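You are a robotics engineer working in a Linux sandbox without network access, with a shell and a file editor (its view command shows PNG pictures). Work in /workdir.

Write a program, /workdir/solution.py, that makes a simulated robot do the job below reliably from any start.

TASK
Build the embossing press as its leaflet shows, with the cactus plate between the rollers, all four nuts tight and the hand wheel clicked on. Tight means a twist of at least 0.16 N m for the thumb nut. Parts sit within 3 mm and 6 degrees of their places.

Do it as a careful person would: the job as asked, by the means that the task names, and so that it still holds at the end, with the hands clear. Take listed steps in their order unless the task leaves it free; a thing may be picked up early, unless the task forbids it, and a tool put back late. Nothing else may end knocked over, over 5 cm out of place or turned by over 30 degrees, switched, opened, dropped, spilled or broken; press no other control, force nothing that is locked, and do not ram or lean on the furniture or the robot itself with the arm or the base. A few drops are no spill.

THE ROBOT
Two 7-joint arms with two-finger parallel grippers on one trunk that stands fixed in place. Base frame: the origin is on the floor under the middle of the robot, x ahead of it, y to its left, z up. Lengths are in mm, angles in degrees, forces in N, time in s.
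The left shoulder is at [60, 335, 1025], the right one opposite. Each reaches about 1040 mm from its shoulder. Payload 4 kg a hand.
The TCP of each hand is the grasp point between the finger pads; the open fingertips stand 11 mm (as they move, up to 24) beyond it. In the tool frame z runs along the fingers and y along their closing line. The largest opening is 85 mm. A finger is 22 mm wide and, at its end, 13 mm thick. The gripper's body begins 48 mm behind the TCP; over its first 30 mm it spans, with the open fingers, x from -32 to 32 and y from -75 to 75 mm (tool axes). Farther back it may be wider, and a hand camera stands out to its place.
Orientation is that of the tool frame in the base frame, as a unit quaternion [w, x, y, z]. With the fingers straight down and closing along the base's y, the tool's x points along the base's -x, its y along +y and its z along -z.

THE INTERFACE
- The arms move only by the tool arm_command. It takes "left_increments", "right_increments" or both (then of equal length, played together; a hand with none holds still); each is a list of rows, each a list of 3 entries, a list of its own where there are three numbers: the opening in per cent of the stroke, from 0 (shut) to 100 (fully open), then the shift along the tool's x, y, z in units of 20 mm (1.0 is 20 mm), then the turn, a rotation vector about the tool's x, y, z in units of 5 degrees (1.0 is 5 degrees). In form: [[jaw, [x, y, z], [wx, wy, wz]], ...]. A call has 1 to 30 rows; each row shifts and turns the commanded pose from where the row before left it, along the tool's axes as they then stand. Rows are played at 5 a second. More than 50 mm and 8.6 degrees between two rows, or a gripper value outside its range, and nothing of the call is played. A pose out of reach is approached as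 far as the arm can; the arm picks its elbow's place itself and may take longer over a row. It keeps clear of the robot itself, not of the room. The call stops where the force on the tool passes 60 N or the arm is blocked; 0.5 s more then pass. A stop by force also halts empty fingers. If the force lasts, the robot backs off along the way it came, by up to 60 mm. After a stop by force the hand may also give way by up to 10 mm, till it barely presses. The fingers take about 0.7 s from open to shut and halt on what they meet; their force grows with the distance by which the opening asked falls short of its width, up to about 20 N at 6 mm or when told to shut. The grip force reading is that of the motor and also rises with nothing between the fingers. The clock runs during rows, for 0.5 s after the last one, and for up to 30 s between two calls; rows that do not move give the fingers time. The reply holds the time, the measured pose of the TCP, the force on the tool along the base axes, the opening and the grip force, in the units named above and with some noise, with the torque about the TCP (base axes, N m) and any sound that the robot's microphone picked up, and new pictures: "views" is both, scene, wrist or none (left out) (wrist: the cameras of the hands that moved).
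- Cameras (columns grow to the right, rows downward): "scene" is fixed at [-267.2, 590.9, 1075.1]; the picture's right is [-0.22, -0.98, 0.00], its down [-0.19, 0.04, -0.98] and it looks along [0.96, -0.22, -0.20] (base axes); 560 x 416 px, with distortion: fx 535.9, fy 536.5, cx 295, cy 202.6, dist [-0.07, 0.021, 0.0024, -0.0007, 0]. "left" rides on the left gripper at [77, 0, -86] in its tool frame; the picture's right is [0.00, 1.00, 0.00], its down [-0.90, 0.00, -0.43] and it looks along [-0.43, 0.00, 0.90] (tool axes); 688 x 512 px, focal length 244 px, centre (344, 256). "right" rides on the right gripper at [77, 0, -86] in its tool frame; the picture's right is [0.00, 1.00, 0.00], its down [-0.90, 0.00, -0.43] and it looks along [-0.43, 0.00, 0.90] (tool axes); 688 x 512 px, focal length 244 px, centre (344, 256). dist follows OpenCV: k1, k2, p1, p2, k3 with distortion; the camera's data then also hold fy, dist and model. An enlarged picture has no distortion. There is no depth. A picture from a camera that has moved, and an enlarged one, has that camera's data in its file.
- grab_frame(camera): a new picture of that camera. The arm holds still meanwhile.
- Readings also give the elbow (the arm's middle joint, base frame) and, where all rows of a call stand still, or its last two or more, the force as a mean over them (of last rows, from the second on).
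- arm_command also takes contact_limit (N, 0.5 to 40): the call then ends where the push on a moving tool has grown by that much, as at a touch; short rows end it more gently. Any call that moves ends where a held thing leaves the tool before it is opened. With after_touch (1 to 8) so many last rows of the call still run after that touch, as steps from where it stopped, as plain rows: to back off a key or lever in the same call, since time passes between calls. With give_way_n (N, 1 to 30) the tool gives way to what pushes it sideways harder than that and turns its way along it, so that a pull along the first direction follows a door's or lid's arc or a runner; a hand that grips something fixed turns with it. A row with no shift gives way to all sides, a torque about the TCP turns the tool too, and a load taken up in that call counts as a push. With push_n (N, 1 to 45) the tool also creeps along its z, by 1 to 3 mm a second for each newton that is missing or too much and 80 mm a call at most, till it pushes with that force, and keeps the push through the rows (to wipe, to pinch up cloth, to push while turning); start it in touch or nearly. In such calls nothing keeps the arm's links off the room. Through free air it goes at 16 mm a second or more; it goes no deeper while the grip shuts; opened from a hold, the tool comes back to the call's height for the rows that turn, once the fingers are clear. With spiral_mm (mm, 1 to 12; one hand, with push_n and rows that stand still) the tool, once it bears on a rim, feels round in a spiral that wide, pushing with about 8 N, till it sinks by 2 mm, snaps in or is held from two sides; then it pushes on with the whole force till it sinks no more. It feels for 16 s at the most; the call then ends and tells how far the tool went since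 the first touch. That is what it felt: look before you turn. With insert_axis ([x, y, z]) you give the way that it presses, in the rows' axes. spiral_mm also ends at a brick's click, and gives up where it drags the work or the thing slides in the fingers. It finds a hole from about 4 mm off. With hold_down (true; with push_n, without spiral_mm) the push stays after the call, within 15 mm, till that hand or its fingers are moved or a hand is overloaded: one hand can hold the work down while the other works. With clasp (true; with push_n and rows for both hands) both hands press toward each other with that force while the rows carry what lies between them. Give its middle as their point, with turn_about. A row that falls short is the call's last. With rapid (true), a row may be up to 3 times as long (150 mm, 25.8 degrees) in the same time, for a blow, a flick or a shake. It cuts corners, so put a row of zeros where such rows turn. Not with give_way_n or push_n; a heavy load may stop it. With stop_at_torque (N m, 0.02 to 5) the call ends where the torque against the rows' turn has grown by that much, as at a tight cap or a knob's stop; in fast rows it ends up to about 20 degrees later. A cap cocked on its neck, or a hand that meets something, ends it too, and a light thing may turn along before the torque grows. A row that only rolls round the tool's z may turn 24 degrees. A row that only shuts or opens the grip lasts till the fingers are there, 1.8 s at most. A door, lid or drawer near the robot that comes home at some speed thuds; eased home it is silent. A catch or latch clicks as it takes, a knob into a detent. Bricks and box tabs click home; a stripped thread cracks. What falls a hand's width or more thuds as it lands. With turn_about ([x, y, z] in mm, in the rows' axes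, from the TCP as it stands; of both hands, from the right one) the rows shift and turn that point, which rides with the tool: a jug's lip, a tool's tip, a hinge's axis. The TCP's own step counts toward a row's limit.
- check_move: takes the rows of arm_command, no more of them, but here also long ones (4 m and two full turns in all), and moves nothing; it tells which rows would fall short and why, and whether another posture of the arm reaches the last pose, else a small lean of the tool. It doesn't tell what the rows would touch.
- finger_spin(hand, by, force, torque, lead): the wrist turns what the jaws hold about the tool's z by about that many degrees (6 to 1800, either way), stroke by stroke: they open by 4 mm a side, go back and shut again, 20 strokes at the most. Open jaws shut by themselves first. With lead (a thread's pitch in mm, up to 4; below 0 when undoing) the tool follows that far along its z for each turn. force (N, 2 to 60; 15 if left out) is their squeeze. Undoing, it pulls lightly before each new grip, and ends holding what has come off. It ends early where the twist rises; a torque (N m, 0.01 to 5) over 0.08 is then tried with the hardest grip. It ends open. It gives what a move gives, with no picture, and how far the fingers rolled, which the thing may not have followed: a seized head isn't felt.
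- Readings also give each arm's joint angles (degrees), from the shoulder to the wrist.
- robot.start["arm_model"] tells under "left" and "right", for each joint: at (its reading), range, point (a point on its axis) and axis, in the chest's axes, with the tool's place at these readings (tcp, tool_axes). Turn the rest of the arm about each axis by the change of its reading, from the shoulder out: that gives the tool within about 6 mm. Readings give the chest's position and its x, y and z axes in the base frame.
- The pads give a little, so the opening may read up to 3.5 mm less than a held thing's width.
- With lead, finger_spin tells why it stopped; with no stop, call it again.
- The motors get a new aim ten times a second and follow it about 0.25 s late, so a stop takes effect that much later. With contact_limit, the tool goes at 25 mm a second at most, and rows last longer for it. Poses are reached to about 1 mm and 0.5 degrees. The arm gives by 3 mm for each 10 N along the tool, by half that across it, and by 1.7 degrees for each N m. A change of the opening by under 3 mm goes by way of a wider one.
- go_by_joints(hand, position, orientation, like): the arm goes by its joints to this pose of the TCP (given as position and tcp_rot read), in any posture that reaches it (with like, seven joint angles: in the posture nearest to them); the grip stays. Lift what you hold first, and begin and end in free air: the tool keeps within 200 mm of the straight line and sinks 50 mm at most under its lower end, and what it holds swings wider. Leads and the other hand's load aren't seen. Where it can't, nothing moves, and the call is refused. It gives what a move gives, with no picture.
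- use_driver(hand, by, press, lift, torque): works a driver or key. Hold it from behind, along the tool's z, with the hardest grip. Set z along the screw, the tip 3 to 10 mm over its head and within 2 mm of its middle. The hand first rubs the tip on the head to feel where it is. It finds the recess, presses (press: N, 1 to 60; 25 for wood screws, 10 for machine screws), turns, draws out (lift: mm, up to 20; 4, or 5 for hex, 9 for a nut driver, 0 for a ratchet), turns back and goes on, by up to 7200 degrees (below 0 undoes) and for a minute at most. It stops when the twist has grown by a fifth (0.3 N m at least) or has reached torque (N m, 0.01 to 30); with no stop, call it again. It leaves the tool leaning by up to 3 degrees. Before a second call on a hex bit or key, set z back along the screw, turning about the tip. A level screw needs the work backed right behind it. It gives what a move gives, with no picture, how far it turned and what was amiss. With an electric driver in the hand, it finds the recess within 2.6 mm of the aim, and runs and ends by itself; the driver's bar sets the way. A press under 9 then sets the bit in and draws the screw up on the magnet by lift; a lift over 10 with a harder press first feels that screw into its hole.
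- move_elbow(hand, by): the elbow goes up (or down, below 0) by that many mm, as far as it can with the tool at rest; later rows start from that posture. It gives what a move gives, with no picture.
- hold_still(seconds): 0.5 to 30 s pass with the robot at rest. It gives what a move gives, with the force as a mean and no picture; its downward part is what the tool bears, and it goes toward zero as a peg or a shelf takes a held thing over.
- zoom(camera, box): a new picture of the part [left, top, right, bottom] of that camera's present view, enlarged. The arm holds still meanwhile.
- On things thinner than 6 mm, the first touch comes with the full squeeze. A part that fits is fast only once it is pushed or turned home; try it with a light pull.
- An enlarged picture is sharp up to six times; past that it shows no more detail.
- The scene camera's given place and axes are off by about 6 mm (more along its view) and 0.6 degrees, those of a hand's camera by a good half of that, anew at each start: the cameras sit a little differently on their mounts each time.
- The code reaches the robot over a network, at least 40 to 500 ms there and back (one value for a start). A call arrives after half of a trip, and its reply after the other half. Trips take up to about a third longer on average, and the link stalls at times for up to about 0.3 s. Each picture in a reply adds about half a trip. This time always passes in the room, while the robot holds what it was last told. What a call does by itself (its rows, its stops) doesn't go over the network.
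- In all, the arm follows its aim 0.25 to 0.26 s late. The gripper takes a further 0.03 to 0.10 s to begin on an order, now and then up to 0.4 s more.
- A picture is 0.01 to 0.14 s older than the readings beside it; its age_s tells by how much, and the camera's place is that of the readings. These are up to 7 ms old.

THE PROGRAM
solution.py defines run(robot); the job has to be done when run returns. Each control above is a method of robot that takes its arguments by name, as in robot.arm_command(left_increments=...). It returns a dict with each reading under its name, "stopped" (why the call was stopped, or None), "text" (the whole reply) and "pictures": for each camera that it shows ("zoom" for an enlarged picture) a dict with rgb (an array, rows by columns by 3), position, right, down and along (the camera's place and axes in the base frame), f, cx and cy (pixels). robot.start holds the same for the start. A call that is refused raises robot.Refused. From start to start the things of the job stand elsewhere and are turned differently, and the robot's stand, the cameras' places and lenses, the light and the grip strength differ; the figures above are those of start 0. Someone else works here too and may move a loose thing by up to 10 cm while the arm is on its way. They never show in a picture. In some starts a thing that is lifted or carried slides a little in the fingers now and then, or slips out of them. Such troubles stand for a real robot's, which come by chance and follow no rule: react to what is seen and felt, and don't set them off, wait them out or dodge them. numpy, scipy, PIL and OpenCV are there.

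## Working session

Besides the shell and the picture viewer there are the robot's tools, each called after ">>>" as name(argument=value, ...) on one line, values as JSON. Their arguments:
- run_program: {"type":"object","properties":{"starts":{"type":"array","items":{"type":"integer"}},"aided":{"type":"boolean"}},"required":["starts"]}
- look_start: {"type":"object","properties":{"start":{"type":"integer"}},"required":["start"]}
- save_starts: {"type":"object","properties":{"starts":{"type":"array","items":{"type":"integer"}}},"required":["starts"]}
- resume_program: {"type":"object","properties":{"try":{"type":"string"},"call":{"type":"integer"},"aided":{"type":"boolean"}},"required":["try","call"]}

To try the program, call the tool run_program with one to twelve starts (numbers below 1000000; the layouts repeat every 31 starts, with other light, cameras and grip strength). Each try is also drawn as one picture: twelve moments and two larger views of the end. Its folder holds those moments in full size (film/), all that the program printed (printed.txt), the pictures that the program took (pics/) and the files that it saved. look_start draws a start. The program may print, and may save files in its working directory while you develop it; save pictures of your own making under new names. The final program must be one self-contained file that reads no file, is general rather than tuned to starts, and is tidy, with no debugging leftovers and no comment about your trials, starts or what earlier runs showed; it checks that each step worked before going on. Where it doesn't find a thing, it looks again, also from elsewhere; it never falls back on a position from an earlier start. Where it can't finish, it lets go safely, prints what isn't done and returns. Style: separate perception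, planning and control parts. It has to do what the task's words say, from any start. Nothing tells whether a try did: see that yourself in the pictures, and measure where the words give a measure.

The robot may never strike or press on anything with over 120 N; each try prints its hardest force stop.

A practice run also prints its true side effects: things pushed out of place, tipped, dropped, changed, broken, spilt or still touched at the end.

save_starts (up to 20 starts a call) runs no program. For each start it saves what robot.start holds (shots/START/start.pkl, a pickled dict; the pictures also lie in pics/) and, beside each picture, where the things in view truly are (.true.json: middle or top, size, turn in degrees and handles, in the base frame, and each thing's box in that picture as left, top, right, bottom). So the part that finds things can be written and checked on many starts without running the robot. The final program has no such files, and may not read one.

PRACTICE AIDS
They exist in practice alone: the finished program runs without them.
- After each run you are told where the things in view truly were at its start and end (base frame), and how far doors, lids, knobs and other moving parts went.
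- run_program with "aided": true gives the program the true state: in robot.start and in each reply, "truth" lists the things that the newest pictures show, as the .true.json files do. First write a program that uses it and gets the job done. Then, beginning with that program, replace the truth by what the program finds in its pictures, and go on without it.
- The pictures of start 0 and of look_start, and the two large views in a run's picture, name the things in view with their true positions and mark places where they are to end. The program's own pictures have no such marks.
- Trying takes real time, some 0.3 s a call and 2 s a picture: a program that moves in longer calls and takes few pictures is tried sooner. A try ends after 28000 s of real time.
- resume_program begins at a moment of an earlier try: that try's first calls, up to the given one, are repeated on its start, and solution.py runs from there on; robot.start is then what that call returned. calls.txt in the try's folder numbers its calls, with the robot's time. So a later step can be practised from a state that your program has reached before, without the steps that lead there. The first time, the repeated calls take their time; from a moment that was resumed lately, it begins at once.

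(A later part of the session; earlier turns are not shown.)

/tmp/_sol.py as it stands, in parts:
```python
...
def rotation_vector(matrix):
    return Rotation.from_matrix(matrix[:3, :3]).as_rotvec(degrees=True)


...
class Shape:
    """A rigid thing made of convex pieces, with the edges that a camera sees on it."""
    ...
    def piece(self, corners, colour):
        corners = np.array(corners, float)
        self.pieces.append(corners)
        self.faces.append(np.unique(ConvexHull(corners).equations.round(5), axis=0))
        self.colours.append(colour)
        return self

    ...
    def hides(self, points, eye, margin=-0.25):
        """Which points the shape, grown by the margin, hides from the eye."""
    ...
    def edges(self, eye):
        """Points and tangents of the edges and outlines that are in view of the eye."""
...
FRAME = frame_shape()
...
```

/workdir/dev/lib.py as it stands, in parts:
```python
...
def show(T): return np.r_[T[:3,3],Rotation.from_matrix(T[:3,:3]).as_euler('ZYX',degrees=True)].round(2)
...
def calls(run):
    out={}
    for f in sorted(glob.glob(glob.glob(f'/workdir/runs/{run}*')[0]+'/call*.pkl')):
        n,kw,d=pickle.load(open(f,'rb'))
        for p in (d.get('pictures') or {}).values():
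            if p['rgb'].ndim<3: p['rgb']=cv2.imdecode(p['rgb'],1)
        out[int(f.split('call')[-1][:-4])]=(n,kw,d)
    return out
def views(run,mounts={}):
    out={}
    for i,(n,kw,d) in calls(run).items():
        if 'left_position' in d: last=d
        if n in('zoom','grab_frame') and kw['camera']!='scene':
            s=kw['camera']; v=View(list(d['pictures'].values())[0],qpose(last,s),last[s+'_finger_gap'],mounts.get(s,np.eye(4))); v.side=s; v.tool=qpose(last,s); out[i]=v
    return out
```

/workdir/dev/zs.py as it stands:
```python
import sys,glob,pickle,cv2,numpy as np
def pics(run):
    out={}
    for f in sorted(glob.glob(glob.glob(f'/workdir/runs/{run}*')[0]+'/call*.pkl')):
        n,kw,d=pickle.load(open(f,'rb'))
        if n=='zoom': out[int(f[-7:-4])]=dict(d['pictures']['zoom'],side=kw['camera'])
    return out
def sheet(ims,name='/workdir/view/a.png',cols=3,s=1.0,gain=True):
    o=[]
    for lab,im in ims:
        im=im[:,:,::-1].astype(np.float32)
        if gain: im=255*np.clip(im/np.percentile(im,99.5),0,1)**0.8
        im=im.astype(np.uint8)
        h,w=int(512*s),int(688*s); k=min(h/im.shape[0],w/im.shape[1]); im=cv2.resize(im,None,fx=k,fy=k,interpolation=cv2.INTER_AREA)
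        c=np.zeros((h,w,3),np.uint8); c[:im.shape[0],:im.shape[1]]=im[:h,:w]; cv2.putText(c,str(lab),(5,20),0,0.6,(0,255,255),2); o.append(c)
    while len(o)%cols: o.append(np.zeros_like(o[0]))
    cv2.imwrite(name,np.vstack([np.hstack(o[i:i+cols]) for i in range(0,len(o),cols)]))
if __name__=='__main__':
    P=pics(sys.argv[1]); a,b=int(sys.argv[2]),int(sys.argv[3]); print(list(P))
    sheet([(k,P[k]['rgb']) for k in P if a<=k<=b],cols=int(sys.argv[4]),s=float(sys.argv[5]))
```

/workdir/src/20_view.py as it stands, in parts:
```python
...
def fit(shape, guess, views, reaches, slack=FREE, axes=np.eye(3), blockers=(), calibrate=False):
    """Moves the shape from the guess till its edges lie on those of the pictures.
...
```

>>> run_program(starts=[0,1,3,4,8,11,17,18,23,28,29,30])

```text
start 0: the program ran to its end; ended at 42 s after 22 calls; force stops 0; side effects: none; picture: runs/012_start0/film.png
truly, at the start (base frame, mm): brass bearing block middle [429.0, 345.0, 756.0], turned -129.0 degrees; brass bearing block middle [578.0, 229.0, 756.0], turned -50.0 degrees; brass bearing block middle [886.0, 174.0, 756.0], turned 93.0 degrees; brass bearing block middle [721.0, 81.0, 756.0], turned 48.0 degrees; steel roller middle [393.0, 401.0, 761.0], turned -45.0 degrees; black roller middle [353.0, 455.0, 761.0], turned -45.0 degrees; cactus embossing plate middle [635.0, 418.0, 759.0], turned -45.0 degrees; feed table middle [426.0, 563.0, 749.0], turned 159.0 degrees; yellow cap bar middle [688.0, 209.0, 745.0], turned -99.0 degrees; feed table middle [767.0, 185.0, 743.0], turned 140.0 degrees; yellow cap bar middle [386.0, 553.0, 745.0], turned -21.0 degrees; thumb nut middle [601.0, 636.0, 747.0], turned 35.0 degrees; thumb nut middle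 [465.0, 479.0, 747.0], turned 15.0 degrees; thumb nut middle [448.0, 649.0, 747.0], turned 29.0 degrees; thumb nut middle [531.0, 610.0, 747.0], turned 72.0 degrees; red hand wheel middle [817.0, 242.0, 771.0], turned -45.0 degrees
truly, at the end (base frame, mm): brass bearing block middle [429.0, 345.0, 756.0], turned -129.0 degrees; brass bearing block middle [578.0, 229.0, 756.0], turned -50.0 degrees; brass bearing block middle [886.0, 174.0, 756.0], turned 93.0 degrees; brass bearing block middle [721.0, 81.0, 756.0], turned 48.0 degrees; steel roller middle [393.0, 401.0, 761.0], turned -45.0 degrees; black roller middle [353.0, 455.0, 761.0], turned -45.0 degrees; cactus embossing plate middle [635.0, 418.0, 759.0], turned -45.0 degrees; feed table middle [426.0, 563.0, 749.0], turned 159.0 degrees; yellow cap bar middle [688.0, 209.0, 745.0], turned -99.0 degrees; feed table middle [767.0, 185.0, 743.0], turned 140.0 degrees; yellow cap bar middle [386.0, 553.0, 745.0], turned -21.0 degrees; thumb nut middle [601.0, 636.0, 747.0], turned 35.0 degrees; thumb nut middle [465.0, 479.0, 747.0], turned 15.0 degrees; thumb nut middle [448.0, 649.0, 747.0], turned 29.0 degrees; thumb nut middle [531.0, 610.0, 747.0], turned 72.0 degrees; red hand wheel middle [817.0, 242.0, 771.0], turned -45.0 degrees
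{'calleft': [3, 5, 7, 9], 0: 11, 1: 14, 2: 16, 3: 19, 4: 21}

start 1: the program ran to its end; ended at 61 s after 25 calls; force stops 0; side effects: none; picture: runs/012_start1/film.png
truly, at the start (base frame, mm): brass bearing block middle [571.0, -341.0, 756.0], turned 17.0 degrees; brass bearing block middle [591.0, -288.0, 756.0], turned -82.0 degrees; brass bearing block middle [527.0, -95.0, 756.0], turned 35.0 degrees; brass bearing block middle [537.0, -241.0, 756.0], turned 65.0 degrees; steel roller middle [597.0, 83.0, 761.0], turned -111.0 degrees; black roller middle [630.0, 141.0, 761.0], turned -111.0 degrees; cactus embossing plate middle [743.0, -83.0, 759.0], turned -95.0 degrees; feed table middle [786.0, 176.0, 757.0], turned 82.0 degrees; yellow cap bar middle [604.0, -403.0, 751.0], turned 130.0 degrees; feed table middle [596.0, -446.0, 743.0], turned 62.0 degrees; yellow cap bar middle [842.0, 263.0, 745.0], turned -168.0 degrees; thumb nut middle [874.0, 163.0, 747.0], turned 10.0 degrees; thumb nut middle [761.0, 145.0, 747.0], turned 23.0 degrees; thumb nut middle [756.0, 262.0, 747.0], turned -36.0 degrees; red hand wheel middle [767.0, -382.0, 771.0], turned -101.0 degrees; roller cradle middle [618.0, 109.0, 747.0], turned -111.0 degrees
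truly, at the end (base frame, mm): brass bearing block middle [571.0, -341.0, 756.0], turned 17.0 degrees; brass bearing block middle [591.0, -288.0, 756.0], turned -82.0 degrees; brass bearing block middle [527.0, -95.0, 756.0], turned 35.0 degrees; brass bearing block middle [537.0, -241.0, 756.0], turned 65.0 degrees; steel roller middle [597.0, 83.0, 761.0], turned -111.0 degrees; black roller middle [630.0, 141.0, 761.0], turned -111.0 degrees; cactus embossing plate middle [743.0, -83.0, 759.0], turned -95.0 degrees; feed table middle [786.0, 176.0, 757.0], turned 82.0 degrees; yellow cap bar middle [604.0, -403.0, 751.0], turned 130.0 degrees; feed table middle [596.0, -446.0, 743.0], turned 62.0 degrees; yellow cap bar middle [842.0, 263.0, 745.0], turned -168.0 degrees; thumb nut middle [874.0, 163.0, 747.0], turned 10.0 degrees; thumb nut middle [761.0, 145.0, 747.0], turned 23.0 degrees; thumb nut middle [756.0, 262.0, 747.0], turned -36.0 degrees; thumb nut middle [800.0, 190.0, 747.0], turned -1.0 degrees; red hand wheel middle [767.0, -382.0, 771.0], turned -101.0 degrees
{'calright': [4, 6, 8, 10], 0: 12, 1: 16, 2: 19, 3: 22, 4: 24}

start 3: the program ran to its end; ended at 37 s after 22 calls; force stops 0; side effects: none; picture: runs/012_start3/film.png
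truly, at the start (base frame, mm): brass bearing block middle [736.0, 84.0, 756.0], turned -117.0 degrees; brass bearing block middle [905.0, 150.0, 756.0], turned -22.0 degrees; brass bearing block middle [622.0, 156.0, 756.0], turned -100.0 degrees; brass bearing block middle [666.0, 85.0, 756.0], turned -34.0 degrees; steel roller middle [431.0, 433.0, 761.0], turned -36.0 degrees; black roller middle [383.0, 480.0, 761.0], turned -36.0 degrees; cactus embossing plate middle [672.0, 389.0, 759.0], turned -45.0 degrees; feed table middle [564.0, 667.0, 751.0], turned 38.0 degrees; yellow cap bar middle [716.0, 204.0, 745.0], turned 97.0 degrees; feed table middle [692.0, 240.0, 753.0], turned -114.0 degrees; yellow cap bar middle [473.0, 729.0, 745.0], turned -140.0 degrees; thumb nut middle [449.0, 583.0, 747.0], turned 33.0 degrees; thumb nut middle [489.0, 539.0, 747.0], turned -128.0 degrees; thumb nut middle [503.0, 669.0, 751.0], turned 63.0 degrees; thumb nut middle [550.0, 620.0, 747.0], turned 55.0 degrees; red hand wheel middle [856.0, 199.0, 771.0], turned -51.0 degrees
truly, at the end (base frame, mm): brass bearing block middle [736.0, 84.0, 756.0], turned -117.0 degrees; brass bearing block middle [905.0, 150.0, 756.0], turned -22.0 degrees; brass bearing block middle [622.0, 156.0, 756.0], turned -100.0 degrees; brass bearing block middle [666.0, 85.0, 756.0], turned -34.0 degrees; steel roller middle [431.0, 433.0, 761.0], turned -36.0 degrees; black roller middle [383.0, 480.0, 761.0], turned -36.0 degrees; cactus embossing plate middle [672.0, 389.0, 759.0], turned -45.0 degrees; feed table middle [564.0, 667.0, 751.0], turned 38.0 degrees; yellow cap bar middle [716.0, 204.0, 745.0], turned 97.0 degrees; feed table middle [692.0, 240.0, 753.0],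 turned -114.0 degrees; yellow cap bar middle [473.0, 729.0, 745.0], turned -140.0 degrees; thumb nut middle [449.0, 583.0, 747.0], turned 33.0 degrees; thumb nut middle [489.0, 539.0, 747.0], turned -128.0 degrees; thumb nut middle [503.0, 669.0, 751.0], turned 63.0 degrees; thumb nut middle [550.0, 620.0, 747.0], turned 55.0 degrees; red hand wheel middle [856.0, 199.0, 771.0], turned -51.0 degrees
{'calleft': [3, 5, 7, 9], 0: 11, 1: 14, 2: 16, 3: 19, 4: 21}

start 4: the program ran to its end; ended at 36 s after 22 calls; force stops 0; side effects: none; picture: runs/012_start4/film.png
truly, at the start (base frame, mm): brass bearing block middle [692.0, 274.0, 756.0], turned -64.0 degrees; brass bearing block middle [562.0, 258.0, 756.0], turned 105.0 degrees; brass bearing block middle [659.0, 175.0, 756.0], turned 24.0 degrees; brass bearing block middle [712.0, 142.0, 756.0], turned -141.0 degrees; steel roller middle [368.0, 541.0, 761.0], turned -36.0 degrees; black roller middle [320.0, 587.0, 761.0], turned -36.0 degrees; cactus embossing plate middle [571.0, 486.0, 759.0], turned 131.0 degrees; feed table middle [450.0, 758.0, 750.0], turned -109.0 degrees; yellow cap bar middle [877.0, 343.0, 745.0], turned 58.0 degrees; feed table middle [596.0, 338.0, 748.0], turned -138.0 degrees; yellow cap bar middle [302.0, 672.0, 745.0], turned 31.0 degrees; thumb nut middle [325.0, 759.0, 747.0], turned 52.0 degrees; thumb nut middle [377.0, 671.0, 747.0], turned 28.0 degrees; thumb nut middle [414.0, 768.0, 750.0], turned 51.0 degrees; thumb nut middle [427.0, 712.0, 747.0], turned 44.0 degrees; red hand wheel middle [749.0, 232.0, 771.0], turned -42.0 degrees
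truly, at the end (base frame, mm): brass bearing block middle [692.0, 274.0, 756.0], turned -64.0 degrees; brass bearing block middle [562.0, 258.0, 756.0], turned 105.0 degrees; brass bearing block middle [659.0, 175.0, 756.0], turned 24.0 degrees; brass bearing block middle [712.0, 142.0, 756.0], turned -141.0 degrees; steel roller middle [368.0, 541.0, 761.0], turned -36.0 degrees; black roller middle [320.0, 587.0, 761.0], turned -36.0 degrees; cactus embossing plate middle [571.0, 486.0, 759.0], turned 131.0 degrees; feed table middle [450.0, 758.0, 750.0], turned -109.0 degrees; yellow cap bar middle [877.0, 343.0, 745.0], turned 58.0 degrees; feed table middle [596.0, 338.0, 748.0], turned -138.0 degrees; yellow cap bar middle [302.0, 672.0, 745.0], turned 31.0 degrees; thumb nut middle [325.0, 759.0, 747.0], turned 52.0 degrees; thumb nut middle [377.0, 671.0, 747.0], turned 28.0 degrees; thumb nut middle [414.0, 768.0, 750.0], turned 51.0 degrees; thumb nut middle [427.0, 712.0, 747.0], turned 44.0 degrees; red hand wheel middle [749.0, 232.0, 771.0], turned -42.0 degrees
truly, parts that move: door turns from 0 (shut) to 100 (open) degrees: 0 at the start, 0 to 0 on the way, 0 at the end
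{'calleft': [3, 5, 7, 9], 0: 11, 1: 14, 2: 16, 3: 19, 4: 21}

start 8: the program ran to its end; ended at 50 s after 24 calls; force stops 0; side effects: none; picture: runs/012_start8/film.png
truly, at the start (base frame, mm): brass bearing block middle [296.0, -541.0, 756.0], turned 102.0 degrees; brass bearing block middle [351.0, -862.0, 756.0], turned -71.0 degrees; brass bearing block middle [295.0, -628.0, 756.0], turned 36.0 degrees; brass bearing block middle [245.0, -660.0, 756.0], turned 76.0 degrees; steel roller middle [489.0, -320.0, 761.0], turned -150.0 degrees; black roller middle [551.0, -295.0, 761.0], turned -150.0 degrees; cactus embossing plate middle [481.0, -565.0, 759.0], turned -131.0 degrees; feed table middle [669.0, -337.0, 752.0], turned 52.0 degrees; yellow cap bar middle [207.0, -741.0, 745.0], turned -56.0 degrees; feed table middle [151.0, -628.0, 743.0], turned 24.0 degrees; yellow cap bar middle [841.0, -372.0, 745.0], turned 141.0 degrees; thumb nut middle [746.0, -423.0, 747.0], turned -144.0 degrees; red hand wheel middle [326.0, -800.0, 771.0], turned -118.0 degrees; pink blossom middle [654.0, -149.0, 769.0], turned -45.0 degrees; wheel block middle [323.0, -797.0, 747.0], turned -118.0 degrees; pink blossom middle [652.0, -204.0, 769.0], turned -45.0 degrees
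truly, at the end (base frame, mm): brass bearing block middle [296.0, -541.0, 756.0], turned 102.0 degrees; brass bearing block middle [351.0, -862.0, 756.0], turned -71.0 degrees; brass bearing block middle [295.0, -628.0, 756.0], turned 36.0 degrees; brass bearing block middle [245.0, -660.0, 756.0], turned 76.0 degrees; steel roller middle [489.0, -320.0, 761.0], turned -150.0 degrees; black roller middle [551.0, -295.0, 761.0], turned -150.0 degrees; cactus embossing plate middle [481.0, -565.0, 759.0], turned -131.0 degrees; feed table middle [669.0, -337.0, 752.0], turned 52.0 degrees; yellow cap bar middle [207.0, -741.0, 745.0], turned -56.0 degrees; feed table middle [151.0, -628.0, 743.0], turned 24.0 degrees; yellow cap bar middle [841.0, -372.0, 745.0], turned 141.0 degrees; thumb nut middle [728.0, -362.0, 747.0], turned -67.0 degrees; thumb nut middle [672.0, -375.0, 747.0], turned -68.0 degrees; thumb nut middle [764.0, -497.0, 747.0], turned -46.0 degrees; thumb nut middle [746.0, -423.0, 747.0], turned -144.0 degrees; red hand wheel middle [326.0, -800.0, 771.0], turned -118.0 degrees
{'calright': [4, 6, 8, 10], 0: 12, 1: 16, 2: 18, 3: 21, 4: 23}

start 11: the program ran to its end; ended at 39 s after 22 calls; force stops 0; side effects: none; picture: runs/012_start11/film.png
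truly, at the start (base frame, mm): brass bearing block middle [564.0, 299.0, 756.0], turned 95.0 degrees; brass bearing block middle [624.0, 213.0, 756.0], turned -88.0 degrees; brass bearing block middle [759.0, 189.0, 756.0], turned 28.0 degrees; brass bearing block middle [684.0, 204.0, 756.0], turned -153.0 degrees; steel roller middle [431.0, 485.0, 761.0], turned -56.0 degrees; black roller middle [402.0, 545.0, 761.0], turned -56.0 degrees; cactus embossing plate middle [653.0, 454.0, 759.0], turned -49.0 degrees; feed table middle [525.0, 744.0, 743.0], turned -14.0 degrees; yellow cap bar middle [926.0, 278.0, 745.0], turned 137.0 degrees; feed table middle [755.0, 337.0, 759.0], turned -49.0 degrees; yellow cap bar middle [542.0, 800.0, 745.0], turned -20.0 degrees; thumb nut middle [430.0, 715.0, 747.0], turned 51.0 degrees; thumb nut middle [472.0, 628.0, 747.0], turned 38.0 degrees; thumb nut middle [476.0, 763.0, 747.0], turned 39.0 degrees; thumb nut middle [484.0, 694.0, 747.0], turned 30.0 degrees; red hand wheel middle [835.0, 211.0, 771.0], turned -47.0 degrees
truly, at the end (base frame, mm): brass bearing block middle [564.0, 299.0, 756.0], turned 95.0 degrees; brass bearing block middle [624.0, 213.0, 756.0], turned -88.0 degrees; brass bearing block middle [759.0, 189.0, 756.0], turned 28.0 degrees; brass bearing block middle [684.0, 204.0, 756.0], turned -153.0 degrees; steel roller middle [431.0, 485.0, 761.0], turned -56.0 degrees; black roller middle [402.0, 545.0, 761.0], turned -56.0 degrees; cactus embossing plate middle [653.0, 454.0, 759.0], turned -49.0 degrees; feed table middle [525.0, 744.0, 743.0], turned -14.0 degrees; yellow cap bar middle [926.0, 278.0, 745.0], turned 137.0 degrees; feed table middle [755.0, 337.0, 759.0], turned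 -49.0 degrees; yellow cap bar middle [542.0, 800.0, 745.0], turned -20.0 degrees; thumb nut middle [430.0, 715.0, 747.0], turned 51.0 degrees; thumb nut middle [472.0, 628.0, 747.0], turned 38.0 degrees; thumb nut middle [476.0, 763.0, 747.0], turned 39.0 degrees; thumb nut middle [484.0, 694.0, 747.0], turned 30.0 degrees; red hand wheel middle [835.0, 211.0, 771.0], turned -47.0 degrees
{'calleft': [3, 5, 7, 9], 0: 11, 1: 14, 2: 16, 3: 19, 4: 21}

start 17: the program ran to its end; ended at 52 s after 24 calls; force stops 0; side effects: none; picture: runs/012_start17/film.png
truly, at the start (base frame, mm): brass bearing block middle [630.0, -358.0, 756.0], turned -121.0 degrees; brass bearing block middle [677.0, -403.0, 756.0], turned -6.0 degrees; brass bearing block middle [580.0, -425.0, 756.0], turned -133.0 degrees; brass bearing block middle [633.0, -263.0, 756.0], turned -162.0 degrees; steel roller middle [625.0, 85.0, 761.0], turned -102.0 degrees; black roller middle [648.0, 147.0, 761.0], turned -102.0 degrees; cactus embossing plate middle [750.0, -100.0, 759.0], turned -90.0 degrees; feed table middle [916.0, 199.0, 743.0], turned -131.0 degrees; yellow cap bar middle [693.0, -259.0, 745.0], turned -115.0 degrees; feed table middle [564.0, -185.0, 750.0], turned 35.0 degrees; yellow cap bar middle [756.0, 301.0, 745.0], turned -119.0 degrees; thumb nut middle [740.0, 211.0, 747.0], turned 1.0 degrees; thumb nut middle [758.0, 137.0, 747.0], turned -19.0 degrees; thumb nut middle [790.0, 203.0, 747.0], turned -30.0 degrees; thumb nut middle [829.0, 149.0, 747.0], turned 34.0 degrees; red hand wheel middle [765.0, -393.0, 771.0], turned -76.0 degrees
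truly, at the end (base frame, mm): brass bearing block middle [630.0, -358.0, 756.0], turned -121.0 degrees; brass bearing block middle [677.0, -403.0, 756.0], turned -6.0 degrees; brass bearing block middle [580.0, -425.0, 756.0], turned -133.0 degrees; brass bearing block middle [633.0, -263.0, 756.0], turned -162.0 degrees; steel roller middle [625.0, 85.0, 761.0], turned -102.0 degrees; black roller middle [648.0, 147.0, 761.0], turned -102.0 degrees; cactus embossing plate middle [750.0, -100.0, 759.0], turned -90.0 degrees; feed table middle [916.0, 199.0, 743.0], turned -131.0 degrees; yellow cap bar middle [693.0, -259.0, 745.0], turned -115.0 degrees; feed table middle [564.0, -185.0, 750.0], turned 35.0 degrees; yellow cap bar middle [756.0, 301.0, 745.0], turned -119.0 degrees; thumb nut middle [740.0, 211.0, 747.0], turned 1.0 degrees; thumb nut middle [758.0, 137.0, 747.0], turned -19.0 degrees; thumb nut middle [790.0, 203.0, 747.0], turned -30.0 degrees; thumb nut middle [829.0, 149.0, 747.0], turned 34.0 degrees; red hand wheel middle [765.0, -393.0, 771.0], turned -76.0 degrees
{'calright': [4, 6, 8, 10], 0: 13, 1: 16, 2: 18, 3: 21, 4: 23}

start 18: the program ran to its end; ended at 39 s after 22 calls; force stops 0; side effects: none; picture: runs/012_start18/film.png
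truly, at the start (base frame, mm): brass bearing block middle [741.0, 130.0, 756.0], turned -102.0 degrees; brass bearing block middle [597.0, 251.0, 756.0], turned 29.0 degrees; brass bearing block middle [555.0, 294.0, 756.0], turned -80.0 degrees; brass bearing block middle [698.0, 243.0, 756.0], turned 33.0 degrees; steel roller middle [457.0, 514.0, 761.0], turned -39.0 degrees; black roller middle [412.0, 563.0, 761.0], turned -39.0 degrees; cactus embossing plate middle [672.0, 459.0, 759.0], turned -45.0 degrees; feed table middle [478.0, 371.0, 749.0], turned -76.0 degrees; yellow cap bar middle [726.0, 190.0, 745.0], turned -142.0 degrees; feed table middle [781.0, 350.0, 759.0], turned -45.0 degrees; yellow cap bar middle [351.0, 589.0, 745.0], turned 45.0 degrees; thumb nut middle [495.0, 612.0, 747.0], turned 54.0 degrees; thumb nut middle [451.0, 692.0, 747.0], turned 119.0 degrees; thumb nut middle [612.0, 770.0, 747.0], turned -124.0 degrees; thumb nut middle [525.0, 722.0, 747.0], turned -63.0 degrees; red hand wheel middle [855.0, 203.0, 771.0], turned -80.0 degrees
truly, at the end (base frame, mm): brass bearing block middle [741.0, 130.0, 756.0], turned -102.0 degrees; brass bearing block middle [597.0, 251.0, 756.0], turned 29.0 degrees; brass bearing block middle [555.0, 294.0, 756.0], turned -80.0 degrees; brass bearing block middle [698.0, 243.0, 756.0], turned 33.0 degrees; steel roller middle [457.0, 514.0, 761.0], turned -39.0 degrees; black roller middle [412.0, 563.0, 761.0], turned -39.0 degrees; cactus embossing plate middle [672.0, 459.0, 759.0], turned -45.0 degrees; feed table middle [478.0, 371.0, 749.0], turned -76.0 degrees; yellow cap bar middle [726.0, 190.0, 745.0], turned -142.0 degrees; feed table middle [781.0, 350.0, 759.0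], turned -45.0 degrees; yellow cap bar middle [351.0, 589.0, 745.0], turned 45.0 degrees; thumb nut middle [495.0, 612.0, 747.0], turned 54.0 degrees; thumb nut middle [451.0, 692.0, 747.0], turned 119.0 degrees; thumb nut middle [612.0, 770.0, 747.0], turned -124.0 degrees; thumb nut middle [525.0, 722.0, 747.0], turned -63.0 degrees; red hand wheel middle [855.0, 203.0, 771.0], turned -80.0 degrees
{'calleft': [3, 5, 7, 9], 0: 11, 1: 14, 2: 16, 3: 19, 4: 21}

start 23: the program ran to its end; ended at 32 s after 22 calls; force stops 0; side effects: none; picture: runs/012_start23/film.png
truly, at the start (base frame, mm): brass bearing block middle [531.0, 308.0, 756.0], turned -156.0 degrees; brass bearing block middle [814.0, 217.0, 756.0], turned 149.0 degrees; brass bearing block middle [877.0, 210.0, 756.0], turned 39.0 degrees; brass bearing block middle [725.0, 128.0, 756.0], turned 175.0 degrees; steel roller middle [428.0, 483.0, 761.0], turned -50.0 degrees; black roller middle [393.0, 540.0, 761.0], turned -50.0 degrees; cactus embossing plate middle [599.0, 480.0, 759.0], turned -46.0 degrees; feed table middle [486.0, 376.0, 750.0], turned -171.0 degrees; yellow cap bar middle [673.0, 226.0, 745.0], turned -45.0 degrees; feed table middle [701.0, 256.0, 749.0], turned -127.0 degrees; yellow cap bar middle [555.0, 802.0, 745.0], turned 50.0 degrees; thumb nut middle [576.0, 752.0, 747.0], turned 40.0 degrees; thumb nut middle [587.0, 635.0, 747.0], turned -87.0 degrees; thumb nut middle [618.0, 779.0, 747.0], turned 28.0 degrees; thumb nut middle [665.0, 713.0, 747.0], turned 36.0 degrees; red hand wheel middle [792.0, 313.0, 771.0], turned -35.0 degrees
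truly, at the end (base frame, mm): brass bearing block middle [531.0, 308.0, 756.0], turned -156.0 degrees; brass bearing block middle [814.0, 217.0, 756.0], turned 149.0 degrees; brass bearing block middle [877.0, 210.0, 756.0], turned 39.0 degrees; steel roller middle [428.0, 483.0, 761.0], turned -50.0 degrees; black roller middle [393.0, 540.0, 761.0], turned -50.0 degrees; cactus embossing plate middle [599.0, 480.0, 759.0], turned -46.0 degrees; feed table middle [486.0, 376.0, 750.0], turned -171.0 degrees; yellow cap bar middle [673.0, 226.0, 745.0], turned -45.0 degrees; feed table middle [701.0, 256.0, 749.0], turned -127.0 degrees; yellow cap bar middle [555.0, 802.0, 745.0], turned 50.0 degrees; thumb nut middle [576.0, 752.0, 747.0], turned 40.0 degrees; thumb nut middle [587.0, 635.0, 747.0], turned -87.0 degrees; thumb nut middle [618.0, 779.0, 747.0], turned 28.0 degrees; thumb nut middle [665.0, 713.0, 747.0], turned 36.0 degrees; red hand wheel middle [792.0, 313.0, 771.0], turned -35.0 degrees; pegged tall cactus half middle [363.0, 670.0, 806.0], turned 45.0 degrees
{'calleft': [3, 5, 7, 9], 0: 11, 1: 14, 2: 16, 3: 19, 4: 21}

start 28: the program ran to its end; ended at 34 s after 22 calls; force stops 0; side effects: none; picture: runs/012_start28/film.png
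truly, at the start (base frame, mm): brass bearing block middle [668.0, -315.0, 756.0], turned 40.0 degrees; brass bearing block middle [546.0, -400.0, 756.0], turned 80.0 degrees; brass bearing block middle [544.0, -202.0, 756.0], turned -138.0 degrees; brass bearing block middle [551.0, -93.0, 756.0], turned 50.0 degrees; steel roller middle [609.0, 43.0, 761.0], turned -86.0 degrees; black roller middle [614.0, 109.0, 761.0], turned -86.0 degrees; cactus embossing plate middle [742.0, -121.0, 759.0], turned -87.0 degrees; feed table middle [644.0, -36.0, 751.0], turned 161.0 degrees; yellow cap bar middle [810.0, -410.0, 745.0], turned 66.0 degrees; feed table middle [660.0, -415.0, 743.0], turned 78.0 degrees; yellow cap bar middle [697.0, 173.0, 745.0], turned 6.0 degrees; thumb nut middle [873.0, 142.0, 747.0], turned -4.0 degrees; thumb nut middle [739.0, 114.0, 747.0], turned -11.0 degrees; thumb nut middle [821.0, 183.0, 747.0], turned 11.0 degrees; thumb nut middle [822.0, 116.0, 747.0], turned 161.0 degrees; red hand wheel middle [743.0, -400.0, 771.0], turned -96.0 degrees
truly, at the end (base frame, mm): brass bearing block middle [668.0, -315.0, 756.0], turned 40.0 degrees; brass bearing block middle [546.0, -400.0, 756.0], turned 80.0 degrees; brass bearing block middle [544.0, -202.0, 756.0], turned -138.0 degrees; brass bearing block middle [551.0, -93.0, 756.0], turned 50.0 degrees; steel roller middle [609.0, 43.0, 761.0], turned -86.0 degrees; black roller middle [614.0, 109.0, 761.0], turned -86.0 degrees; cactus embossing plate middle [742.0, -121.0, 759.0], turned -87.0 degrees; feed table middle [644.0, -36.0, 751.0], turned 161.0 degrees; yellow cap bar middle [810.0, -410.0, 745.0], turned 66.0 degrees; feed table middle [660.0, -415.0, 743.0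], turned 78.0 degrees; yellow cap bar middle [697.0, 173.0, 745.0], turned 6.0 degrees; thumb nut middle [873.0, 142.0, 747.0], turned -4.0 degrees; thumb nut middle [739.0, 114.0, 747.0], turned -11.0 degrees; thumb nut middle [821.0, 183.0, 747.0], turned 11.0 degrees; thumb nut middle [822.0, 116.0, 747.0], turned 161.0 degrees; red hand wheel middle [743.0, -400.0, 771.0], turned -96.0 degrees
{'calright': [3, 5, 7, 9], 0: 11, 1: 14, 2: 16, 3: 19, 4: 21}

start 29: the program ran to its end; ended at 45 s after 22 calls; force stops 0; side effects: none; picture: runs/012_start29/film.png
truly, at the start (base frame, mm): brass bearing block middle [560.0, -30.0, 756.0], turned 2.0 degrees; brass bearing block middle [618.0, -343.0, 756.0], turned 174.0 degrees; brass bearing block middle [561.0, -438.0, 756.0], turned -91.0 degrees; brass bearing block middle [556.0, -148.0, 756.0], turned -90.0 degrees; steel roller middle [620.0, 42.0, 761.0], turned -78.0 degrees; black roller middle [616.0, 108.0, 761.0], turned -78.0 degrees; cactus embossing plate middle [717.0, -108.0, 757.0], turned 95.0 degrees; feed table middle [888.0, 123.0, 743.0], turned 145.0 degrees; yellow cap bar middle [553.0, -294.0, 745.0], turned 124.0 degrees; feed table middle [582.0, -256.0, 753.0], turned -174.0 degrees; yellow cap bar middle [843.0, 218.0, 745.0], turned -137.0 degrees; thumb nut middle [747.0, 174.0, 747.0], turned -35.0 degrees; thumb nut middle [726.0, 102.0, 747.0], turned 19.0 degrees; thumb nut middle [820.0, 158.0, 747.0], turned 0.0 degrees; thumb nut middle [791.0, 111.0, 747.0], turned 40.0 degrees; red hand wheel middle [642.0, -452.0, 771.0], turned -109.0 degrees
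truly, at the end (base frame, mm): brass bearing block middle [560.0, -30.0, 756.0], turned 2.0 degrees; brass bearing block middle [618.0, -343.0, 756.0], turned 174.0 degrees; brass bearing block middle [561.0, -438.0, 756.0], turned -91.0 degrees; brass bearing block middle [556.0, -148.0, 756.0], turned -90.0 degrees; steel roller middle [620.0, 42.0, 761.0], turned -78.0 degrees; black roller middle [616.0, 108.0, 761.0], turned -78.0 degrees; cactus embossing plate middle [717.0, -108.0, 757.0], turned 95.0 degrees; feed table middle [888.0, 123.0, 743.0], turned 145.0 degrees; yellow cap bar middle [553.0, -294.0, 745.0], turned 124.0 degrees; feed table middle [582.0, -256.0, 753.0], turned -174.0 degrees; yellow cap bar middle [843.0, 218.0, 745.0], turned -137.0 degrees; thumb nut middle [747.0, 174.0, 747.0], turned -35.0 degrees; thumb nut middle [726.0, 102.0, 747.0], turned 19.0 degrees; thumb nut middle [820.0, 158.0, 747.0], turned 0.0 degrees; thumb nut middle [791.0, 111.0, 747.0], turned 40.0 degrees; red hand wheel middle [642.0, -452.0, 771.0], turned -109.0 degrees
{'calright': [3, 5, 7, 9], 0: 11, 1: 14, 2: 16, 3: 19, 4: 21}

start 30: the program ran to its end; ended at 41 s after 23 calls; force stops 0; side effects: none; picture: runs/012_start30/film.png
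truly, at the start (base frame, mm): brass bearing block middle [520.0, -476.0, 756.0], turned 121.0 degrees; brass bearing block middle [622.0, -455.0, 756.0], turned 87.0 degrees; brass bearing block middle [671.0, -293.0, 756.0], turned 17.0 degrees; brass bearing block middle [586.0, -385.0, 756.0], turned -134.0 degrees; steel roller middle [580.0, 49.0, 761.0], turned -94.0 degrees; black roller middle [593.0, 114.0, 761.0], turned -94.0 degrees; cactus embossing plate middle [727.0, -63.0, 759.0], turned 87.0 degrees; feed table middle [908.0, 186.0, 753.0], turned 12.0 degrees; yellow cap bar middle [819.0, -475.0, 745.0], turned 133.0 degrees; feed table middle [746.0, -305.0, 759.0], turned -86.0 degrees; yellow cap bar middle [927.0, 175.0, 745.0], turned 152.0 degrees; thumb nut middle [707.0, 76.0, 747.0], turned 30.0 degrees; thumb nut middle [765.0, 79.0, 747.0], turned -117.0 degrees; thumb nut middle [758.0, 235.0, 747.0], turned 30.0 degrees; thumb nut middle [713.0, 140.0, 747.0], turned -14.0 degrees; red hand wheel middle [660.0, -381.0, 771.0], turned -74.0 degrees
truly, at the end (base frame, mm): brass bearing block middle [520.0, -476.0, 756.0], turned 121.0 degrees; brass bearing block middle [622.0, -455.0, 756.0], turned 87.0 degrees; brass bearing block middle [671.0, -293.0, 756.0], turned 17.0 degrees; brass bearing block middle [586.0, -385.0, 756.0], turned -134.0 degrees; steel roller middle [580.0, 49.0, 761.0], turned -94.0 degrees; black roller middle [593.0, 114.0, 761.0], turned -94.0 degrees; cactus embossing plate middle [727.0, -63.0, 759.0], turned 87.0 degrees; feed table middle [908.0, 186.0, 753.0], turned 12.0 degrees; yellow cap bar middle [819.0, -475.0, 745.0], turned 133.0 degrees; feed table middle [746.0, -305.0, 759.0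], turned -86.0 degrees; yellow cap bar middle [927.0, 175.0, 745.0], turned 152.0 degrees; thumb nut middle [707.0, 76.0, 747.0], turned 30.0 degrees; thumb nut middle [765.0, 79.0, 747.0], turned -117.0 degrees; thumb nut middle [758.0, 235.0, 747.0], turned 30.0 degrees; thumb nut middle [713.0, 140.0, 747.0], turned -14.0 degrees; red hand wheel middle [660.0, -381.0, 771.0], turned -74.0 degrees
{'calright': [4, 6, 8, 10], 0: 12, 1: 15, 2: 17, 3: 20, 4: 22}
```

```bash
cd /workdir; cat > /tmp/t6.py <<'E'
import sys; sys.path.insert(0,'/workdir/dev')
from lib import *
D={}
for s in [0,1,3,4,8,11,17,18,23,28,29,30]:
    run=f'012_start{s}/'; F,rec=pickle.load(open(f'/workdir/runs/{run}rec.pkl','rb')); V=views(run)
    side=[k for k in rec if isinstance(k,str)][0][3:]; vs=[V[i] for i in rec['cal'+side]]
    t=time.time()
    singles=[fit(FRAME,F,[v],(14,6,3,1.5),(30,30,30,.7,.7,3)) for v in vs]
    # initial mount from single fits
    f=fit(FRAME,F,vs,(14,10,6,4,2,1,1),(30,30,.1,.02,.02,3),calibrate=True)
    print(s,side,'mount',np.r_[f.mount[:3,3],rotation_vector(f.mount)],'F',show(f.place)[[0,1,3]],round(f.support,2),[round(x.support,2) for x in singles],round(time.time()-t,1))
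    D[s]=(side,f.mount,f.place,rec)
pickle.dump(D,open('/workdir/dev/cal12.pkl','wb'))
ims=[]
for s in (4,17,29):
    side,m,F,rec=D[s]; V=views(f'012_start{s}/',{side:m})
    ims+=[(f'{s}/{k}',V[rec[k]].rgb) for k in range(5)]
sheet(ims,cols=5,s=.56,gain=False)
E
python3 /tmp/t6.py
```

```text
Traceback (most recent call last):
  File "/tmp/t6.py", line 6, in <module>
    side=[k for k in rec if isinstance(k,str)][0][3:]; vs=[V[i] for i in rec['cal'+side]]
                                                           ~^^^
KeyError: 3
```

View /workdir/view/a.png

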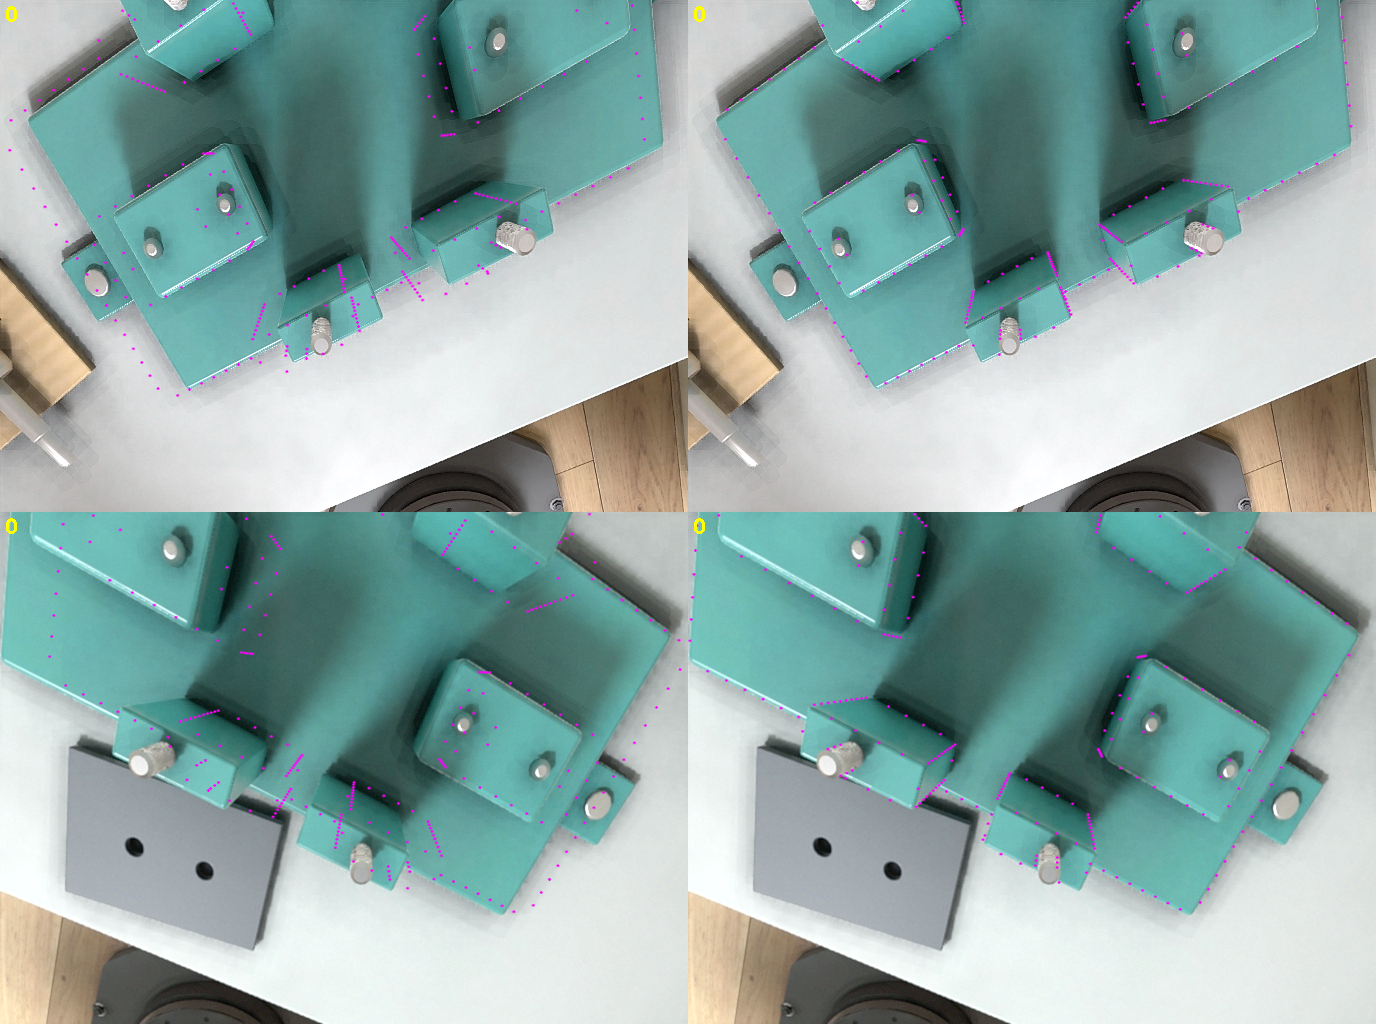

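```bash
cd /workdir; sed -i "s#glob.glob(glob.glob(f'/workdir/runs/{run}\*')\[0\]+'/call\*.pkl')#glob.glob(f'/workdir/runs/{run}/call*.pkl')#" dev/lib.py; python3 - <<'E'
import sys; sys.path.insert(0,'/workdir/dev')
from lib import *
P,_=FRAME.edges(np.array([30,-20,270.])); print(len(FRAME.points),len(P),(P[:,2]==75).sum(),(FRAME.points[:,2]==75).sum())
Q=FRAME.points[FRAME.points[:,2]==75]
for k,c in enumerate(FRAME.pieces):
    s=Shape().piece(c,'x'); h=s.hides(Q,np.array([30,-20,270.]))
    if h.any(): print(k,c.min(0),c.max(0),h.sum())
E
python3 /tmp/t6.py
```

```text
556 345 38 40
6 [26. 37. 75.] [32. 43. 96.] 1
14 [-32.  37.  75.] [-26.  43.  96.] 1
0 left mount [ 3.71 -0.27 -5.89 -0.01  0.06 -0.83] F [555.02 341.96 -44.37] 0.73 [0.74, 0.66, 0.73, 0.71] 0.9
1 right mount [-1.06  2.41  1.87 -0.   -0.27  0.64] F [ 636.05 -100.43  -90.77] 0.75 [0.72, 0.73, 0.75, 0.78] 0.7
3 left mount [-0.64  0.1   0.27 -0.12  0.59 -0.35] F [589.44 307.46 -44.48] 0.72 [0.73, 0.67, 0.75, 0.72] 0.7
4 left mount [-0.29  4.5  -4.93  0.03 -0.59  0.17] F [483.11 413.71 -45.38] 0.77 [0.79, 0.74, 0.77, 0.74] 0.7
8 right mount [ 5.96 -0.21 -3.99 -0.3  -0.42  0.36] F [ 412.88 -483.45 -135.39] 0.75 [0.76, 0.72, 0.73, 0.76] 0.7
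11 left mount [-2.35  0.61 -2.93 -0.1  -0.22 -0.37] F [591.1  378.63 -45.3 ] 0.72 [0.73, 0.69, 0.73, 0.72] 0.7
17 right mount [-2.46  2.48  0.09 -0.    0.09  0.07] F [635.13 -99.39 -90.29] 0.73 [0.73, 0.72, 0.73, 0.72] 0.6
18 left mount [-2.68  0.99  0.67 -0.53 -0.58  0.01] F [590.37 378.55 -45.14] 0.76 [0.78, 0.7, 0.73, 0.77] 0.7
23 left mount [-1.63 -0.29  0.31  0.27 -0.3   0.16] F [590.14 378.79 -45.16] 0.73 [0.75, 0.72, 0.73, 0.71] 0.7
28 right mount [-2.19 -2.23 -7.25 -0.27 -0.37  0.27] F [ 634.38 -149.78  -90.05] 0.73 [0.7, 0.68, 0.76, 0.74] 0.6
29 right mount [ 0.51 -1.3  -2.46  0.12 -0.71  0.24] F [ 635.51 -150.49  -90.66] 0.71 [0.68, 0.72, 0.74, 0.69] 0.7
30 right mount [ 4.82 -2.15  1.04 -0.21 -0.27  0.56] F [ 636.15 -149.25  -90.4 ] 0.73 [0.71, 0.72, 0.73, 0.73] 0.7
```

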